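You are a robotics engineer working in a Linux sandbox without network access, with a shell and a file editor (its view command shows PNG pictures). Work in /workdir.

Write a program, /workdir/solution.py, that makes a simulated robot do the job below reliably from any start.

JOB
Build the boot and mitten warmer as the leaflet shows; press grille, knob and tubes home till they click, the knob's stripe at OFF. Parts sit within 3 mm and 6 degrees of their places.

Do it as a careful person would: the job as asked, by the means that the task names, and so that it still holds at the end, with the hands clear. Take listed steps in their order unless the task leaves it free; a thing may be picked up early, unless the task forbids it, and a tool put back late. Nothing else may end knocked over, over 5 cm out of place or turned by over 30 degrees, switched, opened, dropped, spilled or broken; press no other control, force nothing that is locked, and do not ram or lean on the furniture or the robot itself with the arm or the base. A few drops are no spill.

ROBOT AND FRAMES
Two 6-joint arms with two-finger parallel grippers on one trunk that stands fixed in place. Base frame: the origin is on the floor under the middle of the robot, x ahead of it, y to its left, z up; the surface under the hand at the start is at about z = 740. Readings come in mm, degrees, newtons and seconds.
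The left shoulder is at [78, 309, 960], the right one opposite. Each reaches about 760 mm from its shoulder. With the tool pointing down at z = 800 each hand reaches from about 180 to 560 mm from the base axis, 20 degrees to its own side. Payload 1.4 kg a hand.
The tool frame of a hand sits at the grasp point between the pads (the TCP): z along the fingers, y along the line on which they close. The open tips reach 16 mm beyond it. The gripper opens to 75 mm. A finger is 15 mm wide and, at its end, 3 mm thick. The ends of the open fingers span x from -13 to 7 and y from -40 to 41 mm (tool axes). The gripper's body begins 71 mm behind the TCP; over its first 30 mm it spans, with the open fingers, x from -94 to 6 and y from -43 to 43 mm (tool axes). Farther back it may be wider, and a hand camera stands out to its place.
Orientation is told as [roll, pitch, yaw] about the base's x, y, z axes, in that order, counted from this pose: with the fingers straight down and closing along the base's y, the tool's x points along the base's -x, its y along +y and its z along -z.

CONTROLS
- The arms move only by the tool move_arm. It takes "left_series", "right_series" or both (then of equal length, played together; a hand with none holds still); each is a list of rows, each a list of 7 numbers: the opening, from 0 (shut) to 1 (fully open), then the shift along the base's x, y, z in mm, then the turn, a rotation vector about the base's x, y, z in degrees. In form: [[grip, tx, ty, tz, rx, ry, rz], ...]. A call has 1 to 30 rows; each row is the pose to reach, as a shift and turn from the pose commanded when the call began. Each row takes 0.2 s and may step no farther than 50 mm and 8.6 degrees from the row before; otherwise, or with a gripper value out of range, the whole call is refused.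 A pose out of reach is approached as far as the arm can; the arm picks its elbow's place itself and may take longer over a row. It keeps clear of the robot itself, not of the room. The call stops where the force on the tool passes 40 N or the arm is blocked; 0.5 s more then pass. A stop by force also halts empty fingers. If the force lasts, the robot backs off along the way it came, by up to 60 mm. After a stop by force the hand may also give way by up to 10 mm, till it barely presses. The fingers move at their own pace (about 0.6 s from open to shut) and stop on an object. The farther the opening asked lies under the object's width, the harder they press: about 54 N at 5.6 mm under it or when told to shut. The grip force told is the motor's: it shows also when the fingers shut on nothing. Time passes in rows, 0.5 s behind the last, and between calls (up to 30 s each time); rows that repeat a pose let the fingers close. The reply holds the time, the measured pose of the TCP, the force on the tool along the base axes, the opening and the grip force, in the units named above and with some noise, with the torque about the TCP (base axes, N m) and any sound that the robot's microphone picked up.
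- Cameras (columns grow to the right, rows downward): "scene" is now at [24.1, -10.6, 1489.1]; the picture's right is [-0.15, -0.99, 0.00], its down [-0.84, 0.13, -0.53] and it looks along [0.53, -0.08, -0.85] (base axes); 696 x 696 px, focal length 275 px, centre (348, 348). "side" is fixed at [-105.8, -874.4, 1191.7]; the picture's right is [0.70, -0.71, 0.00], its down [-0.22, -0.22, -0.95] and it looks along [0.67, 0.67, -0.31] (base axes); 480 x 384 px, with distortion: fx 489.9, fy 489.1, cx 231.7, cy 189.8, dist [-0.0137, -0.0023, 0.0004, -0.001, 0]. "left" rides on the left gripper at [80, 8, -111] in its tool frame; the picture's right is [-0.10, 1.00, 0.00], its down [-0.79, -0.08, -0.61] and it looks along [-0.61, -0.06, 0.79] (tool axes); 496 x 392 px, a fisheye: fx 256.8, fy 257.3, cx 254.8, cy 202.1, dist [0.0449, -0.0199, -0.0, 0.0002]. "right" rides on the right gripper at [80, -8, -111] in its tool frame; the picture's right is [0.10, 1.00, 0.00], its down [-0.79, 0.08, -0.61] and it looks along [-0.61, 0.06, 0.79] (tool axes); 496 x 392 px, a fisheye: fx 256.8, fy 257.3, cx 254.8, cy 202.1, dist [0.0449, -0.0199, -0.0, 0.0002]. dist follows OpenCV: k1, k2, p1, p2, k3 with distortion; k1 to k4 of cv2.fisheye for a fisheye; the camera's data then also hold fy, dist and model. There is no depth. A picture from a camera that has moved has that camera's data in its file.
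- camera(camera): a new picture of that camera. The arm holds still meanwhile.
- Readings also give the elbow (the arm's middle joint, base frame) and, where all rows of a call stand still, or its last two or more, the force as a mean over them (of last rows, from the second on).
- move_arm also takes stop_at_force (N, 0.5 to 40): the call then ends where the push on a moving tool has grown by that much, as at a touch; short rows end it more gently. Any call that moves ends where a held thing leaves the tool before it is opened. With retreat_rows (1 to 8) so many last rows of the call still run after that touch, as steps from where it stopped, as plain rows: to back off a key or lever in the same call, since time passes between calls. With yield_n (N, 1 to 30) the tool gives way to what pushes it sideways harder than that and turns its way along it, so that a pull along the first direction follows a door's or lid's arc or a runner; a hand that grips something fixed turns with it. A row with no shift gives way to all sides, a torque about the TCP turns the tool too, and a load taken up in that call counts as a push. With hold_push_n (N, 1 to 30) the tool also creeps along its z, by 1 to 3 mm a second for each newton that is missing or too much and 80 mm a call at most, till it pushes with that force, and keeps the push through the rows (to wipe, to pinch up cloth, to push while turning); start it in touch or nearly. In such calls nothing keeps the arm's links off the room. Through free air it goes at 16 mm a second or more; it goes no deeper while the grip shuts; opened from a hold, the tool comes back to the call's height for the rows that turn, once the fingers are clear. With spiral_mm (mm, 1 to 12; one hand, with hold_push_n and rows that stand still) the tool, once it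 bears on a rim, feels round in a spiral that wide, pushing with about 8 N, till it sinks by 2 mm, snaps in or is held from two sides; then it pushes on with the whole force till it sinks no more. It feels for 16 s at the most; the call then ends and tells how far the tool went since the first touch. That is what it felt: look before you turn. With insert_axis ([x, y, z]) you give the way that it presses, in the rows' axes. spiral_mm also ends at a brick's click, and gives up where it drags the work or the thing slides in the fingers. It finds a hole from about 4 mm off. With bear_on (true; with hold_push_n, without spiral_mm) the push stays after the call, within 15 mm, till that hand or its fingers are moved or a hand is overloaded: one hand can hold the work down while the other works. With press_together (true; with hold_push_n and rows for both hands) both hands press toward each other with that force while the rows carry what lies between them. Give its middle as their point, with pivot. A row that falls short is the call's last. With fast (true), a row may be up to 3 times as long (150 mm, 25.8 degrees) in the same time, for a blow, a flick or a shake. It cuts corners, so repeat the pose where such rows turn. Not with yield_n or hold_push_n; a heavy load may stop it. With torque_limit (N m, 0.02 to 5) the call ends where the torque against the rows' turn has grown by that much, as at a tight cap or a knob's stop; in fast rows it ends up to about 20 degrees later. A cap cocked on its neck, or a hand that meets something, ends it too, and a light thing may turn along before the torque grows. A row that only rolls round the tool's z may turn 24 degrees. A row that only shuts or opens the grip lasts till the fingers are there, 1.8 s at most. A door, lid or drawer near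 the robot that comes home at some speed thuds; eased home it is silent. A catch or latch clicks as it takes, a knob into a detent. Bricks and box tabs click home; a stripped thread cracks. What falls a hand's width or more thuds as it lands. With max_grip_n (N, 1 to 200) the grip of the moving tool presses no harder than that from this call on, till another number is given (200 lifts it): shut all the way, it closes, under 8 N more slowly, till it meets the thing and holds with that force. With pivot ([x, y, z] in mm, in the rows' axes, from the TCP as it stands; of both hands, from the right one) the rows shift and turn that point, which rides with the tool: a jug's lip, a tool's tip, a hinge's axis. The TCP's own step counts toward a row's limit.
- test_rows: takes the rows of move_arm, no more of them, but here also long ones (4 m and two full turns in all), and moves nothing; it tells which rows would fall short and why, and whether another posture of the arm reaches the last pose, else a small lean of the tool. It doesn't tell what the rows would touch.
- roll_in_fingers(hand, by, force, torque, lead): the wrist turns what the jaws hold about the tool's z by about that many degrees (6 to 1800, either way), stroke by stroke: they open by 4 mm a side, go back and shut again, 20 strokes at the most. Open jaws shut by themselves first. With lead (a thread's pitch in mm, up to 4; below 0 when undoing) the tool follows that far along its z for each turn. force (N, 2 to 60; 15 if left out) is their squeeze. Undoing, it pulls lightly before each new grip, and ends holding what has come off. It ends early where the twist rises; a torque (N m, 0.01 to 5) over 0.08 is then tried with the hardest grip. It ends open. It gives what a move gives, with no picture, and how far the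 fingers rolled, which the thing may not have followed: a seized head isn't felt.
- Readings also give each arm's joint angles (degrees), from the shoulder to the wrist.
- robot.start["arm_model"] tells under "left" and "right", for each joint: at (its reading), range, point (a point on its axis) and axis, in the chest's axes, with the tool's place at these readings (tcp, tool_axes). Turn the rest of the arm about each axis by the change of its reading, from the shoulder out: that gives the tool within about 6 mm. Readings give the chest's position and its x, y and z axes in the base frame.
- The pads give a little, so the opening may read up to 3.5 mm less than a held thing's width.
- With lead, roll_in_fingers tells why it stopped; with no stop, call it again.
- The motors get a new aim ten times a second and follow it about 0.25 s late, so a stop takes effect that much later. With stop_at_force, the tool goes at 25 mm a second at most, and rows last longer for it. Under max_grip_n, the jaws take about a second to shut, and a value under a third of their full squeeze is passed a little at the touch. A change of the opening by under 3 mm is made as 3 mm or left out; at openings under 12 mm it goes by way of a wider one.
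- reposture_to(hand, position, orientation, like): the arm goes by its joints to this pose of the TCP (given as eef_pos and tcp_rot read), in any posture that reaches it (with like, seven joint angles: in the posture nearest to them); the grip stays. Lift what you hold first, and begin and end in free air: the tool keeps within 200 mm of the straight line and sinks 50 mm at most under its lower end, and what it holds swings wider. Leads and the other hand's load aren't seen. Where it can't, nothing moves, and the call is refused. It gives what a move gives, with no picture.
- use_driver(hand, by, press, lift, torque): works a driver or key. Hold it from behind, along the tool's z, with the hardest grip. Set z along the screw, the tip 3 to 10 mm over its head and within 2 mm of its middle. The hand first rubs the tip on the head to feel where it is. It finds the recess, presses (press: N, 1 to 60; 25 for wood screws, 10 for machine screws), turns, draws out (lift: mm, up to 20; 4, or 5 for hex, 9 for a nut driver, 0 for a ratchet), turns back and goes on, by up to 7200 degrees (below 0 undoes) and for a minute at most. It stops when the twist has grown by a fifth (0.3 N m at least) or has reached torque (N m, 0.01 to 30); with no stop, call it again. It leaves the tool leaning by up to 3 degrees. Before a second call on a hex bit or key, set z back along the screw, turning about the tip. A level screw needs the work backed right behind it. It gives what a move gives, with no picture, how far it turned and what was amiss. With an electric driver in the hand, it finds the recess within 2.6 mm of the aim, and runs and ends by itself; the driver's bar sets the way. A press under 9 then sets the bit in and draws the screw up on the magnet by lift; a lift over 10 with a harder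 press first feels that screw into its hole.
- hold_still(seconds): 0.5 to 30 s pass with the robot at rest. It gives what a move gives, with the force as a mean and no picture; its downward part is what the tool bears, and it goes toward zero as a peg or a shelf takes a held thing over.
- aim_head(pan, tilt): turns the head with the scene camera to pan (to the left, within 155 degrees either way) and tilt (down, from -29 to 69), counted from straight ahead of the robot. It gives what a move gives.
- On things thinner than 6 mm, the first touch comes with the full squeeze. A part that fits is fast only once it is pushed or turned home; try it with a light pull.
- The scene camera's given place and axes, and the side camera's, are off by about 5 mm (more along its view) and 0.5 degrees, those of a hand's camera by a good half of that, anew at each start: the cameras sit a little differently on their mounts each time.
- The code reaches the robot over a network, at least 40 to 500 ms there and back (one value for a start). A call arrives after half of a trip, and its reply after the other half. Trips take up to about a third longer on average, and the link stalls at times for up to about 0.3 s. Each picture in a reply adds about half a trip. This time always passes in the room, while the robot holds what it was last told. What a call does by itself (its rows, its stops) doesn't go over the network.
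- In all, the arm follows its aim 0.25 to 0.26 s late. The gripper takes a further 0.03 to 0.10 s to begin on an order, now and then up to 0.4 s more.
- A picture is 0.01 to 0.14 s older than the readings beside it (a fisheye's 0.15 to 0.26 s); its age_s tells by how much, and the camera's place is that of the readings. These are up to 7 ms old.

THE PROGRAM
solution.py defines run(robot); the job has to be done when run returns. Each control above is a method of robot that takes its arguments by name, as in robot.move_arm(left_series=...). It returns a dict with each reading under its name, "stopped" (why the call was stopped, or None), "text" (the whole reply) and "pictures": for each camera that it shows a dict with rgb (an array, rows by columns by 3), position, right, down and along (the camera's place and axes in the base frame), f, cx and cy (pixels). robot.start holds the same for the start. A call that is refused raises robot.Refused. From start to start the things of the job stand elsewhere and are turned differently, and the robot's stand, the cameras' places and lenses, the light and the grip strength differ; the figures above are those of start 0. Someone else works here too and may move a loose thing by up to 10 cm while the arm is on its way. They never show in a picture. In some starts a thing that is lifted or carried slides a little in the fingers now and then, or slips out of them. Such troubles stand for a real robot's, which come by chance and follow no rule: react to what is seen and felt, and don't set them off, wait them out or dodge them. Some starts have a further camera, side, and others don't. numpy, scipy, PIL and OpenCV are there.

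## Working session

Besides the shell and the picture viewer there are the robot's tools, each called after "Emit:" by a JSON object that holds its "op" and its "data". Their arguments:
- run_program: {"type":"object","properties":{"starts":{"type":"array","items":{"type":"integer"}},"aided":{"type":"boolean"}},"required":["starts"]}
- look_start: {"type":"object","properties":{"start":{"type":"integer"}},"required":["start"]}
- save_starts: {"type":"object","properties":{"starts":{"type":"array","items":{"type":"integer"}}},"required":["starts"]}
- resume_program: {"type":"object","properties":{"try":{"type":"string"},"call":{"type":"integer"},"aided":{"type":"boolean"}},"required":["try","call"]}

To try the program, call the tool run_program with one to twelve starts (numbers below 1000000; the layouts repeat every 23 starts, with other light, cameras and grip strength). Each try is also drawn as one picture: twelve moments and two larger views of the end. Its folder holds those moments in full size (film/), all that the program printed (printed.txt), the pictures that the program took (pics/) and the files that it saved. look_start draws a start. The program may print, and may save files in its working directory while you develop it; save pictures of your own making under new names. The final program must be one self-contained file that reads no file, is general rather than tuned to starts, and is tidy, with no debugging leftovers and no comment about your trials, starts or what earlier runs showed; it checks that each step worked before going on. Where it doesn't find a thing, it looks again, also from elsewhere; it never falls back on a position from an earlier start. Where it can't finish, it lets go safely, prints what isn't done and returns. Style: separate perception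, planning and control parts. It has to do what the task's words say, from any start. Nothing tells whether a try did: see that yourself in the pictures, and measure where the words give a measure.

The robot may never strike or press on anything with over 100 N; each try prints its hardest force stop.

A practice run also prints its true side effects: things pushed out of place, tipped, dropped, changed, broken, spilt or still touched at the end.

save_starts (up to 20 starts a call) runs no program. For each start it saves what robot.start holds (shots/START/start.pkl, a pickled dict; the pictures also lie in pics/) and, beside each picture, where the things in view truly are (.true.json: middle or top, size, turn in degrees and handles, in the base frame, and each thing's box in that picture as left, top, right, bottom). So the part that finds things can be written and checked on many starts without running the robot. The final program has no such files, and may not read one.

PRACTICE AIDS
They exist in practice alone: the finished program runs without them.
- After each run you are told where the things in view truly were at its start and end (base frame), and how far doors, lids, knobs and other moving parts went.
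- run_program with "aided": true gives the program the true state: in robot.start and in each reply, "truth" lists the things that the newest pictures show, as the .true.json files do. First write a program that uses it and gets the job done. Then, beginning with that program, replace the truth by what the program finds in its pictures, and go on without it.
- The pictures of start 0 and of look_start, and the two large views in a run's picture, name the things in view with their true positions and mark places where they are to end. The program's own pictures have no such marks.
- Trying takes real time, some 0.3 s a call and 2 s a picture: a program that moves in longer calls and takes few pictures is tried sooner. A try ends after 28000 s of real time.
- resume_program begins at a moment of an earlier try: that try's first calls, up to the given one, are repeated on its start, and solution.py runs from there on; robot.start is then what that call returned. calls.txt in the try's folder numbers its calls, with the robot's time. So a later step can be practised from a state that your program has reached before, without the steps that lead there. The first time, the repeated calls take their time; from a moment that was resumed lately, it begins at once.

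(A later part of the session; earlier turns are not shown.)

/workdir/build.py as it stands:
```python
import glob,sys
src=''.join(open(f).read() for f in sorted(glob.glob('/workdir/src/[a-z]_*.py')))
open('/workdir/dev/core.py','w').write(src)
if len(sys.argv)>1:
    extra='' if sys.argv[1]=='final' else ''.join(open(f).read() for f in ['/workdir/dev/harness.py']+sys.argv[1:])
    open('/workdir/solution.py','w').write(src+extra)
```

```bash
cd /workdir; ls; ls dev | head -100; wc -l src/*.py; cat /tmp/dry1/a.txt | tail -80; echo ----; cat /tmp/dry1/b.txt | tail -80; ps aux | grep dry | head
```

```text
build.py
cal.pkl
cal2.pkl
cases
dev
montage.py
old
pics
runs
shots
solution.py
src
start0
t1.py
t10.py
t11.py
t12.py
t2.py
t3.py
t4.py
t5.py
t6.py
t7.py
t8.py
t9.py
view
__pycache__
basefit.py
chk.py
col.py
core.py
core_old.py
crop.py
drift.py
drop.py
dry.py
e1.py
e2.py
e30.py
e31.py
ed.py
errmodel.py
exp1.py
exp2.py
exp3.py
exp4.py
exp4lib.py
exp5.py
full.py
good019.py
harness.py
hf.py
ins.py
k1.py
k2.py
k3.py
k4.py
k5.py
k6.py
k7.py
kin.py
lid.py
mid.py
miss.py
mix.py
ms.py
ob.py
p.py
pb.py
pb2.py
pic.py
pr.py
rb.py
rb2.py
redo.py
rid.py
s.py
sh.py
sheet.py
smoke.py
src_024
src_030
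src_034
sv.py
t.py
t1.py
t2.py
t3.py
t4.py
tb.py
tb2.py
tb3.py
tb4.py
tb5.py
tb6.py
tb7.py
tb8.py
top.py
tr.py
track.py
tset.py
util.py
vis.py
why.py
x1.py
x2.py
x3.py
x4.py
x5.py
x6.py
x7.py
x8.py
z.py
   212 src/a_geometry.py
   164 src/b_robot.py
   394 src/c_kit.py
   121 src/d_calibration.py
   366 src/e_vision.py
   406 src/f_perception.py
   430 src/g_planning.py
   234 src/h_control.py
   576 src/i_job.py
  2903 total
100 ok base [552. -83.] -7 moves 17 cpu 45 shoL*23, lonL17, 
101 FAIL long tube base [618.  93.] -70 moves 12 cpu 37 shoL*32, ['the long tube cannot be reached x20']
102 ok base [524.  44.] 39 moves 17 cpu 61 shoL*26, shoL*18, ['gap -15@0/93sho']
103 ok base [443. -82.] 173 moves 13 cpu 21  
104 ok base [507. -37.] -90 moves 17 cpu 33 shoL*20, 
105 ok base [557. 110.] -160 moves 14 cpu 17  
106 ok base [501. -16.] -131 moves 16 cpu 30 shoL*23, lonL*25, 
107 ok base [591.  70.] -90 moves 14 cpu 17  
108 ok base [559.  95.] -90 moves 16 cpu 22 shoL18, lonL16, 
109 ok base [518. -46.] -90 moves 15 cpu 19 shoL15, 
110 FAIL mitten nozzle base [624.  14.] -171 moves 10 cpu 13 shoL17, ['gap -4@77/78mit', 'Traceback (most recent call last):\n  File "/tmp/dry1/dry.py", line 85, in dry\n    try: b.build();b.finish()\n         ~~~~~~~^^\n  File "/tmp/dry1/core.py", line 2838, in build\n    task()\n    ~~~~^^\n  File "/tmp/dry1/core.py", line 2752, in supply\n    planner, parts = self.grasp_planner, self.locate(seats[0].kind)\n                                         ~~~~~~~~~~~^^^^^^^^^^^^^^^\n  File "/tmp/dry1/core.py", line 2423, in locate\n    view = self.survey(fallen=True)\n  File "/tmp/dry1/core.py", line 2412, in survey\n    self.eyes.find_table(view)\n    ^^^^^^^^^^^^^^^^^^^^\nAttributeError: \'Eyes\' object has no attribute \'find_table\'\n']
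111 ok base [505.  27.] 122 moves 15 cpu 21  ['no place to look from x20']
112 ok base [428.  33.] -90 moves 14 cpu 21  
113 ok base [442.   9.] -90 moves 15 cpu 44 shoL14, 
114 ok base [527. 135.] 58 moves 18 cpu 29 shoL16, 
115 ok base [510. -75.] 54 moves 17 cpu 32 shoL14, shoL*34, 
116 ok base [430. -17.] 114 moves 14 cpu 25  
117 FAIL long tube base [586. -79.] -50 moves 12 cpu 88 shoL15, shoL*30, ['the long tube cannot be reached x20']
118 FAIL boot nozzle base [584.  44.] -90 moves 13 cpu 15  ['gap -3@48/49', 'Traceback (most recent call last):\n  File "/tmp/dry1/dry.py", line 85, in dry\n    try: b.build();b.finish()\n         ~~~~~~~^^\n  File "/tmp/dry1/core.py", line 2838, in build\n    task()\n    ~~~~^^\n  File "/tmp/dry1/core.py", line 2752, in supply\n    planner, parts = self.grasp_planner, self.locate(seats[0].kind)\n                                         ~~~~~~~~~~~^^^^^^^^^^^^^^^\n  File "/tmp/dry1/core.py", line 2423, in locate\n    view = self.survey(fallen=True)\n  File "/tmp/dry1/core.py", line 2412, in survey\n    self.eyes.find_table(view)\n    ^^^^^^^^^^^^^^^^^^^^\nAttributeError: \'Eyes\' object has no attribute \'find_table\'\n']
119 FAIL long tube base [561.   5.] -90 moves 11 cpu 32 shoL*20, ['the long tube cannot be reached x20']
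120 ok base [635.  -7.] -90 moves 17 cpu 24 lonL14, 
121 ok base [508. -76.] -79 moves 15 cpu 23  
122 ok base [512. -63.] -90 moves 16 cpu 22  ['gap -13@0/117sho']
123 ok base [544.  29.] -90 moves 15 cpu 25  
124 ok base [569.  95.] 119 moves 16 cpu 34 shoL15, ['gap -15@0/131sho']
125 ok base [ 508. -116.] -140 moves 17 cpu 21  
126 ok base [468. -97.] -79 moves 16 cpu 42 shoL15, 
127 ok base [363.  29.] -30 moves 13 cpu 32  
128 ok base [576.  51.] -47 moves 15 cpu 22  
129 ok base [436. -62.] 70 moves 13 cpu 25  ['gap -15@0/85sho']
130 ok base [526. -31.] 150 moves 14 cpu 28 lonL15, 
131 ok base [556. -38.] -90 moves 14 cpu 17  
132 ok base [376. -58.] -5 moves 14 cpu 26  
133 FAIL long tube base [485. -93.] -90 moves 11 cpu 36  ['the long tube cannot be reached x21']
134 FAIL long tube base [561. -27.] -143 moves 12 cpu 47 carR17 shoL15, lonL15, ['the long tube cannot be reached x20']
135 ok base [519. 133.] -160 moves 15 cpu 25  
136 ok base [494.  21.] -90 moves 14 cpu 30  ['gap -3@67/68', 'gap -6@94/98']
137 ok base [539. -89.] -61 moves 16 cpu 42 shoL*29, lonL16, 
138 ok base [538.  12.] -90 moves 14 cpu 18 lonL*23, 
139 ok base [368.  83.] -90 moves 13 cpu 23  
140 ok base [457.  20.] -90 moves 14 cpu 23  
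141 ok base [567.  53.] -90 moves 15 cpu 32 shoL*22, ['gap -2@0/80sho']
142 ok base [423. -14.] -161 moves 15 cpu 41  
143 ok base [542.  45.] 126 moves 14 cpu 28 lonL*28, ['gap -7@0/104sho', 'the long tube cannot be placed as it is held']
144 ok base [558. -50.] 66 moves 14 cpu 18  
145 ok base [ 527. -121.] -90 moves 16 cpu 28 shoL15, 
146 ok base [467. -37.] -22 moves 15 cpu 28  
147 ok base [551.  -9.] -151 moves 14 cpu 14  
148 ok base [410.  10.] -90 moves 17 cpu 38 lonL*35, ['the long tube cannot be placed as it is held']
149 ok base [458. 117.] -53 moves 13 cpu 24  
150 ok base [472. -17.] -146 moves 13 cpu 21  
151 ok base [511.  94.] 12 moves 17 cpu 35 shoL*20, lonL*25, 
152 ok base [360. -66.] -90 moves 15 cpu 40 shoL14, 
153 ok base [537.  39.] -90 moves 14 cpu 16  
154 ok base [520.  36.] 146 moves 16 cpu 27  ['gap -14@0/65sho']
155 ok base [509.  87.] 147 moves 16 cpu 42 shoL14, ['gap -4@80/81']
156 ok base [ 357. -121.] -90 moves 14 cpu 32  ['gap -8@94/99']
157 ok base [495. 132.] -90 moves 14 cpu 25  
158 FAIL short tube base [ 533. -132.] -90 moves 8 cpu 20 carR*30, shoL*30, ['gap -10@79/80', 'the short tube cannot be reached x20']
159 ok base [507. -30.] 36 moves 13 cpu 18  
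160 ok base [513. -52.] 154 moves 15 cpu 19  
161 ok base [553.  27.] -93 moves 16 cpu 40 shoL*21, lonL*25, 
162 ok base [499. 110.] 75 moves 15 cpu 28  
163 ok base [560. -99.] -90 moves 14 cpu 16  
164 ok base [ 400. -136.] 55 moves 14 cpu 19  
165 ok base [499. 145.] -90 moves 15 cpu 18  ['gap -3@26/27', 'gap -15@0/84sho']
166 ok base [ 513. -115.] -90 moves 14 cpu 12  
167 ok base [459. 138.] -105 moves 14 cpu 22  
168 ok base [ 395. -136.] -57 moves 14 cpu 17  
169 ok base [457.  17.] -32 moves 14 cpu 16  
----
200 ok base [453. -90.] 129 moves 16 cpu 36 shoL15, 
201 ok base [578. -65.] -90 moves 18 cpu 30 shoL*27, lonL*21, booR*44, ['gap -4@29/30']
202 ok base [499. -26.] -90 moves 16 cpu 35 lonL16, 
203 FAIL long tube base [482. 119.] -90 moves 12 cpu 31 shoL*20, ['the long tube cannot be reached x20']
204 ok base [535. 142.] -90 moves 17 cpu 21  ['gap -3@97/98', 'gap -15@4/74sho']
205 FAIL short tube base [620. -10.] -90 moves 8 cpu 18 shoL*35, lonL*23, ['the short tube cannot be reached x19']
206 FAIL long tube base [489.  61.] -90 moves 10 cpu 14  ['the long tube cannot be reached x20']
207 ok base [504. -35.] -90 moves 13 cpu 27  ['gap -11@75/76']
208 FAIL long tube base [494.  79.] -144 moves 11 cpu 15  ['no place to look from x20']
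209 ok base [414.  15.] -56 moves 15 cpu 38 shoL14, 
210 ok base [584.  78.] -90 moves 15 cpu 28 shoL15, ['gap -14@0/107sho']
211 ok base [ 518. -135.] -90 moves 15 cpu 17  
212 ok base [512.  26.] -90 moves 15 cpu 23 shoL17, lonL*23, 
213 ok base [521. -18.] -90 moves 13 cpu 12  
214 ok base [413. -54.] -90 moves 14 cpu 27 shoL*28, 
215 ok base [483. -16.] 116 moves 17 cpu 30 lonL14, 
216 FAIL long tube base [642. -92.] 127 moves 14 cpu 82 shoL15, ['the long tube cannot be reached x20']
217 FAIL short tube base [609. 137.] -18 moves 9 cpu 14 lonL18, ['gap -3@47/48', 'the short tube cannot be reached x19']
218 ok base [499. 121.] -59 moves 16 cpu 29 carR*22, lonL16, ['gap -8@52/53', 'gap -10@0/63sho']
219 ok base [553.  70.] 175 moves 17 cpu 30  
220 ok base [618.  31.] 112 moves 17 cpu 23  
221 FAIL short tube base [563. -36.] -90 moves 8 cpu 36 shoL*29, lonL16, ['the short tube cannot be reached x19']
222 ok base [515. -45.] 140 moves 14 cpu 23  
223 ok base [584. -15.] -90 moves 17 cpu 25 lonL16, 
224 ok base [495. -14.] 86 moves 14 cpu 25  
225 ok base [615. -13.] -90 moves 17 cpu 28  
226 ok base [548. 126.] -90 moves 18 cpu 43 shoL*20, lonL*28, 
227 ok base [570. -62.] 124 moves 17 cpu 33 lonL15, 
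228 ok base [458. -35.] -90 moves 16 cpu 28  
229 ok base [535. -59.] -90 moves 16 cpu 35 lonL18, booR*44, 
230 ok base [438.  85.] -90 moves 15 cpu 31  
231 ok base [523. -62.] 150 moves 16 cpu 51 shoL*24, shoL*35, lonL14, 
232 ok base [615. 102.] 97 moves 17 cpu 41 shoL*20, lonL*25, 
233 ok base [ 420. -126.] -43 moves 15 cpu 35  
234 ok base [484. -54.] -90 moves 16 cpu 40 shoL15, lonL15, 
235 ok base [507. 124.] -90 moves 15 cpu 22  
236 ok base [465.  72.] -90 moves 14 cpu 37 shoL15, 
237 ok base [475. -65.] 152 moves 15 cpu 31 lonL*21, 
238 ok base [543. -32.] 147 moves 17 cpu 45 shoL16, 
239 ok base [392. -10.] -90 moves 14 cpu 31  
240 ok base [466. -18.] -27 moves 13 cpu 18  
241 ok base [ 383. -106.] 91 moves 16 cpu 34  
242 ok base [427.  18.] -90 moves 13 cpu 26  
243 ok base [529.  71.] -90 moves 15 cpu 20 lonL*34, 
244 ok base [404.  16.] -90 moves 14 cpu 35  
245 ok base [461. -24.] 49 moves 14 cpu 24  
246 ok base [433. -33.] -3 moves 14 cpu 29  
247 ok base [516. -95.] 149 moves 15 cpu 20  
248 FAIL long tube base [473.  95.] 85 moves 11 cpu 19  ['gap -23@0/98sho', 'the long tube cannot be reached x20']
249 FAIL short tube base [523.  71.] -90 moves 9 cpu 18 knoR*30, lonL15, ['the short tube cannot be reached x19']
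250 ok base [441.  79.] 105 moves 15 cpu 33  
251 ok base [530.  96.] -92 moves 16 cpu 30 shoL15, 
252 ok base [545.  60.] 34 moves 16 cpu 26  
253 ok base [507. -28.] -90 moves 14 cpu 24  ['gap -2@69/77']
254 ok base [469. 117.] 82 moves 16 cpu 48 shoL*27, lonL15, 
255 ok base [458.  74.] -135 moves 15 cpu 39 shoL15, 
256 ok base [603.  57.] -90 moves 18 cpu 49 knoR17, shoL15, ['gap -7@52/53boo', 'gap -7@1/32boo x2', 'the knob cannot be lined up with its place', 'gap -5@0/123sho']
257 ok base [534.  41.] 148 moves 15 cpu 25  ['gap -3@0/108sho']
258 ok base [473.  89.] -90 moves 13 cpu 18  
259 ok base [468. -97.] -155 moves 15 cpu 25 lonL*23, 
260 FAIL knob base [ 553. -140.] 177 moves 2 cpu 3  ['the knob cannot be reached x20']
261 ok base [437.  34.] -47 moves 15 cpu 29 lonL*23, 
262 ok base [460.  45.] -171 moves 14 cpu 24 lonL*21, 
263 ok base [485. -63.] 50 moves 14 cpu 22  ['gap -2@36/37']
264 ok base [453.  36.] -90 moves 15 cpu 17 lonL*21, ['gap -5@87/88']
265 ok base [512.  28.] -79 moves 14 cpu 27  
266 ok base [ 392. -105.] -168 moves 15 cpu 32 shoL16, 
267 ok base [492.  81.] 36 moves 15 cpu 18  ['gap -4@45/46']
268 FAIL cartridge base [ 610. -124.] -174 moves 6 cpu 8  ['the cartridge cannot be reached x20']
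269 ok base [503.  27.] -20 moves 15 cpu 23 lonL14, 
agent    10418  0.0  0.0   4320  2672 ?        S    20:45   0:00 grep dry
```

```bash
cd /workdir; python build.py final; cat src/i_job.py
```

```text
# ======================================================================================
# The job
# ======================================================================================

class Setback(Exception):
    """A step did not work, and can be tried again."""


@dataclass
class Hold:
    """A part in a hand; the grasps are the tool's pose in the part's frame."""
    arm: Arm
    part: Thing
    grasp: np.ndarray           # as last seen
    taken: np.ndarray           # as the fingers closed


def squared_up(grasp):
    """A grasp as it is once the pads have centred the part and turned it parallel to them."""
    pose = inverse(grasp)
    pose = aligned(pose, pose[:3, 2] * [1, 0, 1])
    pose[1, 3] = 0
    return inverse(pose)


def side_of(pose):
    return "left" if origin(pose)[1] > 0 else "right"


class Builder:
    PATIENCE = 20               # tries without progress after which the job is given up
    SURE_ODDS = 8.0             # log odds at which a tube's foot counts as known
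    WITHIN_REACH = WORK_AREA.clip(None, [840, 760])
    AIMS = ((0, 0), (0, 0), (4, 0), (-4, 0), (0, 3.5), (0, -3.5), (8, 0), (-8, 0))

    def __init__(self, robot):
        self.robot = robot
        self.steps = leaflet_steps()
        self.world = World(self.steps)
        self.calibration = Calibration()
        self.arms = {side: Arm(robot, side, self.calibration) for side in MIRROR}
        self.eyes = Perception(robot, self.arms, self.world, self.calibration)
        self.grasp_planner = GraspPlanner(self.world, self.calibration)
        self.path_planner = PathPlanner(self.world, self.calibration)
        self.hold = None
        self.calibrated = set()
        self.tries = 0              # since the last progress
        self.looked_from = []       # postures from which a part could not be made out
        self.suspects = []          # parts of which one has been heard to unlatch

    # ---- getting about ----

    def travel(self, arm, goal, opening=None):
        """Takes an arm to a posture, the other one being out of the way."""
        if goal is not PARKED:
            self.park(self.arms[OTHER[arm.side]])
        load = (self.hold.part, self.hold.grasp) if self.hold and self.hold.arm is arm else None
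        widest = max(opening or 0, arm.width)
        cramped = widest > arm.width + 3 and self.room_of(arm, widest) < 8
        way = self.path_planner.route(arm.side, arm.q, goal, arm.width if cramped else widest, load)
        if way is None:
            raise Setback("no free way for the arm")
        arm.follow(*way, None if cramped else opening)
        if cramped:
            arm.set_opening(opening)

    def room_of(self, arm, opening):
        return self.path_planner.arm_gaps(arm.side, arm.q[None], opening, None)[0]

    def park(self, arm):
        if np.abs(arm.q - PARKED).max() > 5 * DEG:
            self.travel(arm, PARKED)

    def calibrate(self, arm):
        """Looks at the base from the postures in which an arm is least well known."""
        side = arm.side
        postures = self.path_planner.viewpoints(side, origin(self.world.base.pose), (250, 330), 55)

        def doubt(q):
            covariance = self.calibration.uncertainty(partial(self.calibration.tool, side, q, 0))
            return np.trace(covariance[:3, :3]) + 200 ** 2 * np.trace(covariance[3:, 3:])

        postures = list(postures[::len(postures) // 60 + 1])
        middle = np.median(postures, 0)
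        postures.sort(key=lambda q: -self.path_planner.travel_of(q, middle))
        good_looks = 0
        for _ in range(min(9, len(postures))):
            self.travel(arm, postures.pop(), FULL_OPENING)
            good_looks += self.eyes.look(side).shows_base
            if good_looks == 5:
                break
            if good_looks:
                postures.sort(key=doubt)
        if good_looks < 2:
            raise Setback("the hand's camera does not find the base")
        self.calibrated.add(side)

    def ready_arm(self, side):
        if side not in self.calibrated:
            self.calibrate(self.arms[side])
        return self.arms[side]

    # ---- finding things ----

    def survey(self, fallen=False):
        """Looks over the table with the head's camera, the arms being out of the way."""
        for arm in self.arms.values():
            self.park(arm)
        for pan in (None, 0, 30, -30):
            if pan is not None:
                self.robot.aim_head(pan=pan, tilt=55)
            view = self.eyes.look("scene")
            if view.shows_base:
                self.eyes.find_table(view)
                self.eyes.take_stock(view, fallen)
                return view
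        raise Setback("the base is not to be seen")

    def locate(self, kind):
        """The loose parts of a kind; if all are lost, the hands' cameras search the table."""
        def found():
            return [part for part in self.world.loose(kind) if part.pose is not None]

        if not found():
            view = self.survey(fallen=True)
            spots = self.world.spots(self.WITHIN_REACH, 25, 10) + (TABLE_HEIGHT + 15) * UP
            solids = self.world.solids()
            spots = spots[clearance(spots[:, None], 0, solids) > 5]
            wanted = 1 + 8.0 * ~view.sees(spots, solids)
            for part in self.world.loose(kind):
                if part.last_place is not None:
                    wanted += 20 * (np.linalg.norm((spots - part.last_place)[:, :2], axis=1) < 110)
            for _ in range(12):
                if found():
                    break
                wanted *= 1 - 0.9 * self.look_among(spots, wanted)
        if not found():
            raise Setback(f"no {kind.name} is to be seen")
        return found()

    def has_dropped_into(self, seats):
        """Looks whether a part that was lost over one of some seats is in it, if only partly."""
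        for part, seat in itertools.product(self.world.loose(seats[0].kind), seats):
            goal = self.world.goal(seat)
            if part.pose is None and part.last_place is not None and np.linalg.norm(
                    (part.last_place - origin(goal))[:2]) < 30:
                arm = self.ready_arm(side_of(goal))
                view = self.look_at(arm, Thing(part.shape, goal), arm.q)
                part.rest_at(goal, seat)
                if self.eyes.measure_seated(view, part) or self.eyes.find_stuck(view, part, seat):
                    return True
                part.lose()
        return False

    def look_among(self, spots, wanted):
        """Takes stock from over the most wanted of some spots; tells which ones it has covered."""
        near = np.linalg.norm(spots[:, None] - spots, axis=-1) < 110
        k = (near @ wanted).argmax()
        arm = self.ready_arm(side_of(shift(spots[k])))
        posture = self.path_planner.viewpoint(arm.side, Thing(BOOT, shift(spots[k])), arm.q)
        if posture is None:
            return near[k]
        self.travel(arm, posture, FULL_OPENING)
        view = self.eyes.look(arm.side)
        self.eyes.take_stock(view, fallen=True)
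        covered = view.sees(spots, self.world.solids())
        covered &= np.linalg.norm(spots - view.eye, axis=1) < 400
        return covered | (np.linalg.norm(spots - spots[k], axis=1) < 60)

    def look_at(self, arm, thing, near, unlike=()):
        """A view of a thing from well above it."""
        posture = self.path_planner.viewpoint(arm.side, thing, near, unlike)
        if posture is None:
            raise Setback("no place to look from")
        self.travel(arm, posture, FULL_OPENING)
        return self.eyes.look(arm.side)

    def study(self, part, move):
        """Measures a loose part from above, with the hand that is to take it; tells which."""
        arm = self.ready_arm(move.side if move else side_of(part.pose))
        near = arm.joints_for(move.start @ move.grasp) if move else arm.q
        for _ in range(3):
            view = self.look_at(arm, part, near, self.looked_from)
            if self.eyes.study(view, part):
                if part.shape in TUBES and part.foot_odds < self.SURE_ODDS:
                    self.find_foot(arm, part, view)
                return arm.side
            if part.pose is None:
                break
            self.looked_from.append(arm.q)
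        part.lose()
        raise Setback(f"the {part.shape.name} is not where it was")

    def find_foot(self, arm, tube, view):
        """Looks at a tube from close by until it is clear which end is its foot."""
        tube.weigh_ends(0.5 * foot_evidence(view, tube.shape, tube.pose))
        postures = []
        while tube.foot_odds < self.SURE_ODDS and len(postures) < 4:
            postures.append(self.path_planner.side_view(arm.side, tube, arm.q, postures))
            if postures[-1] is None:
                return
            self.travel(arm, postures[-1], FULL_OPENING)
            view = self.eyes.look(arm.side)
            if not self.eyes.study(view, tube):
                raise Setback(f"the {tube.shape.name} is not where it was")
            tube.weigh_ends(foot_evidence(view, tube.shape, tube.pose))

    # ---- taking a part and letting it go ----

    def reach_for(self, move):
        """Brings the open fingers round a part, after a last look, and shuts them."""
        arm, part = self.arms[move.side], move.part
        part.pose = move.start
        planned = move.start @ move.grasp
        opening = self.grasp_planner.widest_opening(arm.side, part, planned, move.opening)
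        self.travel(arm, arm.joints_for(risen(planned, LOOK_RISE)), opening)
        arm.hover(risen(planned, LOOK_RISE), 1)
        if not within(arm.tool(), risen(planned, LOOK_RISE), 10, 5):
            raise Setback(f"the hand does not get to the {part.shape.name}")
        measure = self.eyes.measure_seated if part.seat else self.eyes.measure
        if measure(self.eyes.look(arm.side), part) is False:
            raise Setback(f"the {part.shape.name} is not as expected")
        tool = part.pose @ move.grasp
        if not within(planned, tool, 9, 9):
            raise Setback(f"the {part.shape.name} lies otherwise than planned")
        arm.steer([(risen(tool, 20), 0, 3), (tool, 0, 6), (tool, 0, 4)])
        for limit in (10, 7):
            miss = np.linalg.norm(difference(arm.tool() @ shift(PINCH), tool @ shift(PINCH))[:3])
            if miss > limit:
                raise Setback("something is in the fingers' way")
            if miss > 1.8:
                arm.bias = arm.bias + 0.6 * (arm.joints_for(tool) - arm.q)
                arm.steer([(tool, 0, 6)])
        self.grip(arm, part, move.sure)

    def grip(self, arm, part, sure=True):
        grasp = inverse(part.pose) @ arm.tool()
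        arm.set_opening(0)
        if not -4 < arm.width - part.shape.width < (3 if sure else 35):
            part.doubt = None
            raise Setback(f"the fingers did not close on the {part.shape.name}")
        if arm.width < part.shape.width + 1:
            grasp = squared_up(grasp)
        self.hold, part.held = Hold(arm, part, grasp, grasp), True

    def check_hold(self):
        """Notes where the held part is, or that it has slipped out."""
        hold = self.hold
        hold.part.pose = hold.arm.tool() @ inverse(hold.grasp)
        if hold.arm.width < 0.5 * hold.part.shape.width:
            self.hold = None
            hold.part.lose()
            raise Setback(f"the {hold.part.shape.name} slipped out of the fingers")

    def look_at_hold(self):
        """Measures how the part sits in the fingers; returns the view."""
        hold = self.hold
        self.check_hold()
        view = self.eyes.look(hold.arm.side)
        slid = not within(inverse(hold.taken), inverse(hold.grasp), 3, 3)
        grasp = self.eyes.measure_held(view, hold.part, hold.arm.tool(),
                                       [hold.taken] + [hold.grasp] * slid)
        hold.grasp = hold.grasp if grasp is None else grasp
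        self.check_hold()
        return view

    def let_go(self, pose, seat=None):
        """Opens the fingers on a part that rests at a pose, and takes the hand up and away."""
        arm, part = self.hold.arm, self.hold.part
        clicked = part.clicked
        opening = self.grasp_planner.widest_opening(arm.side, part, arm.tool(), arm.width + 9)
        arm.set_opening(opening)
        self.hold = None
        part.rest_at(pose, seat)
        part.clicked = clicked
        arm.rise(LOOK_RISE)

    def place_among(self, stops):
        """The best pose at one of some stops for the held part, as it now sits in the fingers."""
        hold = self.hold
        pose = self.grasp_planner.place_for(hold.arm.side, hold.part, hold.grasp, stops)
        if pose is None:
            raise Setback(f"the {hold.part.shape.name} cannot be placed as it is held")
        return pose

    def put_down(self, stops):
        """Puts the held part on the table at one of some stops."""
        hold, arm, goal = self.hold, self.hold.arm, self.place_among(stops)
        self.travel(arm, arm.joints_for(shift(0, 0, 20) @ goal @ hold.grasp))
        self.look_at_hold()
        tool = goal @ hold.grasp
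        arm.hover(shift(0, 0, 10) @ tool)
        arm.steer([(tool, 0, 5), (tool, 1.5, 4)])
        arm.relax()
        self.check_hold()
        self.let_go(shift(*(origin(hold.part.pose) - origin(goal))[:2], 0) @ goal)

    # ---- fitting a part ----

    def line_up(self, seat, goal=None):
        """Looks at the held part and a seat from just over it; goes there if no goal is set."""
        hold, arm = self.hold, self.hold.arm
        for _ in range(3):
            if goal is None:
                goal = self.place_among([Stop(self.world.goal(seat), seat)])
                insertion = Insertion(arm, hold.grasp, goal, seat)
                self.travel(arm, arm.joints_for(insertion.tool_at((0, 0), SEAT_RISE + 3)))
                arm.hover(insertion.tool_at((0, 0), SEAT_RISE), 1)
            self.calibration.doubt_base(0.7, 0.2)
            view, carrier = self.look_at_hold(), self.world.part_in(seat.on)
            if carrier and self.eyes.measure_seated(view, carrier) is False:
                carrier.clicked = False
            self.check_latches()
            exact = self.world.goal(seat)
            goal = exact if seat.kind is KNOB else spun_like(exact, goal)
            insertion = Insertion(arm, hold.grasp, goal, seat)
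            if within(arm.tool(), insertion.tool_at((0, 0), SEAT_RISE), 20, 12):
                return insertion
            goal = None
        raise Setback(f"the {seat.kind.name} cannot be lined up with its place")

    def fit(self, seat):
        """Feels the held part into a seat, presses it home if it is to click, and lets it go."""
        hold, arm, goal = self.hold, self.hold.arm, None
        for aim in self.AIMS:
            insertion = self.line_up(seat, goal)
            goal = insertion.goal
            across = insertion.at_mouth[:3, 1]
            enter = insertion.mount if seat.on else insertion.seek
            if enter(aim[0] * np.cross(across, UP) + aim[1] * across):
                break
            insertion.withdraw()
        else:
            raise Setback(f"the {seat.kind.name} does not go in")
        self.check_hold()
        if insertion.offset()[2] < -seat.depth - insertion.tolerance:
            raise Setback(f"the {seat.kind.name} finds nothing to rest on")
        self.check_latches()
        hold.part.pose, hold.part.seat = goal, seat
        if seat.clicks:
            self.press_home(insertion)
        elif not seat.on:
            arm.relax()
        self.let_go(goal, seat)
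        self.calibration.doubt_base(1, 0.3)
        self.confirm(arm, hold.part)

    def heed_sounds(self):
        """Puts each snap and pop down to the latching part nearest to the hand; tells of any."""
        sounds = [sound for arm in self.arms.values() for sound in arm.listen()]
        for sound, place in sounds:
            parts = sorted((part for part in self.world.parts if part.seat and part.seat.clicks),
                           key=lambda part: np.linalg.norm((origin(part.pose) - place)[:2]))
            self.suspects = parts[1:] if sound == "pop" else []
            if parts:
                parts[0].clicked = sound == "snap"
        return bool(sounds)

    def check_latches(self):
        self.heed_sounds()
        for part in self.world.parts:
            if part.seat and part.seat.clicks and not part.clicked:
                raise Setback(f"the {part.shape.name} has come loose")

    def press_home(self, insertion):
        """Presses the held part until it clicks, letting it right itself between presses.

        One that stays silent may have been home already; then another is the loose one.
        """
        arm, part, silent = self.hold.arm, self.hold.part, True
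        for attempt in range(3):
            if attempt:
                arm.relax()
                arm.set_opening(arm.width + 7)
                self.hold, part.held = None, False
                self.grip(arm, part)
                insertion = Insertion(arm, inverse(part.pose) @ arm.tool(), part.pose, part.seat)
            insertion.press()
            silent &= not self.heed_sounds()
            if part.clicked or silent and attempt:
                break
        if silent and insertion.resists_pull() and not self.heed_sounds():
            part.clicked = True
            if self.suspects:
                self.suspects.pop(0).clicked = False

    def set_aside(self, part):
        """Takes a part out of its seat and puts it on the table."""
        move = self.grasp_planner.next_move([part], [])
        if move is None:
            raise Setback(f"the {part.shape.name} cannot be taken out")
        self.carry(move)

    def put_right(self, part):
        """Takes a new hold on a part that is in its seat but not home, to turn and press it.

        A tube that does not click even so may be upside down, and is taken out again.
        """
        for rider in self.world.riders(part):
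            self.set_aside(rider)
        move = self.grasp_planner.righting_move(part)
        if move is None:
            raise Setback(f"the {part.shape.name} cannot be reached")
        arm = self.ready_arm(move.side)
        self.confirm(arm, part, self.look_at(arm, part, arm.joints_for(move.start @ move.grasp)))
        if self.world.is_home(part):
            return
        self.grasp_planner.failures.append(move.start @ move.grasp)
        self.reach_for(move)
        part.pose = spun_like(self.world.goal(part.seat), part.pose)
        if part.shape is KNOB:
            self.turn_to_off()
        if not part.clicked:
            insertion = Insertion(arm, self.hold.grasp, part.pose, part.seat)
            insertion.steer((0, 0), [(insertion.offset()[2], 2, 6)])
            self.press_home(insertion)
        self.let_go(part.pose, part.seat)
        self.calibration.doubt_base(1, 0.3)
        self.confirm(arm, part)
        if part.shape in TUBES and not part.clicked:
            self.set_aside(part)
            part.weigh_ends(-part.foot_odds - 3)
        if not (part.seat and self.world.is_home(part)):
            raise Setback(f"the {part.shape.name} does not go home")

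    def turn_to_off(self):
        arm, knob = self.hold.arm, self.hold.part
        goal, grasp = self.world.goal(knob.seat), inverse(knob.pose) @ arm.tool()
        count = int(abs(difference(knob.pose, goal)[5]) / (3 * DEG)) + 2
        poses = between(knob.pose, goal, np.linspace(0, 1, count))
        arm.steer([(pose @ grasp, 0, 1) for pose in poses] + [(goal @ grasp, 0, 4)])
        knob.pose = goal

    def confirm(self, arm, part, view=None):
        """Makes sure that a part is in its seat, looking from elsewhere if it seems not to be.

        The knob is also looked at anew if its stripe does not show.
        """
        postures = []
        seen = self.eyes.measure_seated(view or self.eyes.look(arm.side), part)
        while (seen is False or not seen and part.shape is KNOB) and len(postures) < 2:
            postures.append(arm.q)
            seen = self.eyes.measure_seated(self.look_at(arm, part, arm.q, postures), part)
        if seen is False:
            for lost in self.world.riders(part) + [part]:
                lost.lose()
            raise Setback(f"the {part.shape.name} is not in its place")

    # ---- the order of things ----

    def supply(self, seats):
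        """Makes one move that brings a part nearer to one of some seats."""
        if self.has_dropped_into(seats):
            return
        planner, parts = self.grasp_planner, self.locate(seats[0].kind)
        move = planner.next_move(parts, seats)
        part = move.part if move else parts[self.tries % len(parts)]
        for _ in range(2):
            side = self.study(part, move)
            move = planner.next_move([part], seats) or planner.clearing_move(part)
            if move is None:
                raise Setback(f"the {part.shape.name} cannot be reached")
            if move.side == side and move.part is part:
                break
            part = move.part
        self.carry(move)

    def carry(self, move):
        """Takes a part, and fits it or puts it down; the planner will shun what leads nowhere."""
        arm, part, failures = self.ready_arm(move.side), move.part, self.grasp_planner.failures
        failures.append(move.start @ move.grasp)
        self.reach_for(move)
        part.seat = None
        arm.rise(LOOK_RISE + 10, UP)
        self.look_at_hold()
        failures[-1] = move.goal @ move.grasp
        if move.seat:
            self.fit(move.seat)
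        else:
            self.put_down([Stop(move.goal)])
        if move.seat or self.tries < 2:
            failures.pop()

    def next_task(self):
        """The first thing that the leaflet asks and that is not done; None if there is none."""
        self.heed_sounds()
        for step in self.steps:
            for part in map(self.world.part_in, step):
                if part and not self.world.is_home(part):
                    return partial(self.put_right, part)
            seats = [seat for seat in step if not self.world.part_in(seat)]
            if seats:
                return partial(self.supply, seats)
        return None

    def undone(self):
        seats = [(seat, self.world.part_in(seat)) for step in self.steps for seat in step]
        return [seat.kind.name for seat, part in seats if not (part and self.world.is_home(part))]

    def inspect(self):
        """Looks the finished warmer over."""
        arm = self.ready_arm(side_of(self.world.base.pose))
        view = self.look_at(arm, self.world.base, arm.q)
        for part in self.world.parts:
            self.confirm(arm, part, view)
        if self.undone():
            raise Setback("the knob is not at OFF")

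    def clear_hands(self):
        """After a setback: puts down what is held, and takes the hands up from the things."""
        if self.hold:
            with suppress(Setback):
                self.check_hold()
        if self.hold and self.hold.part.seat:
            self.hold.arm.relax()
            self.let_go(self.hold.part.pose, self.hold.part.seat)
        for arm in self.arms.values():
            held = self.hold and self.hold.arm is arm
            if not held and arm.opening == 0:
                arm.set_opening(min(arm.width + 15, FULL_OPENING))
            if held or self.room_of(arm, arm.width) < 20:
                arm.rise(LOOK_RISE)
        if self.hold:
            self.look_at_hold()
            self.put_away()

    def put_away(self):
        """Puts the held part on a free place; if need be just as it leans, so that it topples."""
        hold, planner = self.hold, self.grasp_planner
        stops = planner.relay_stops(hold.part)
        pose = planner.place_for(hold.arm.side, hold.part, hold.grasp, stops)
        if pose is not None:
            self.put_down([Stop(pose)])
        else:
            self.put_down(planner.relay_stops(hold.part, as_it_leans=True))
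            hold.part.lose()

    def build(self):
        """Works through the leaflet until all is done, or until it gets no further."""
        fewest_left, troubled = len(self.undone()), False
        while self.tries < self.PATIENCE:
            try:
                if troubled:
                    self.clear_hands()
                troubled = False
                if self.world.base.pose is None:
                    self.survey()
                task = self.next_task()
                if task is None:
                    self.inspect()
                    return
                task()
            except Exception as trouble:        # whatever it is, the step is taken anew
                print(f"Setback: {trouble}.")
                troubled = True
            self.tries += 1
            if len(self.undone()) < fewest_left:
                self.tries, fewest_left = 0, len(self.undone())
                self.grasp_planner.failures.clear()
                self.looked_from.clear()

    def finish(self):
        """Leaves the hands empty and clear of the table."""
        for action in (self.clear_hands, *(partial(self.park, arm) for arm in self.arms.values())):
            with suppress(Exception):
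                action()


def run(robot):
    builder = Builder(robot)
    builder.build()
    builder.finish()
    undone = builder.undone()
    print(f"Not done: {', '.join(undone)}." if undone else "The warmer is built.")
```

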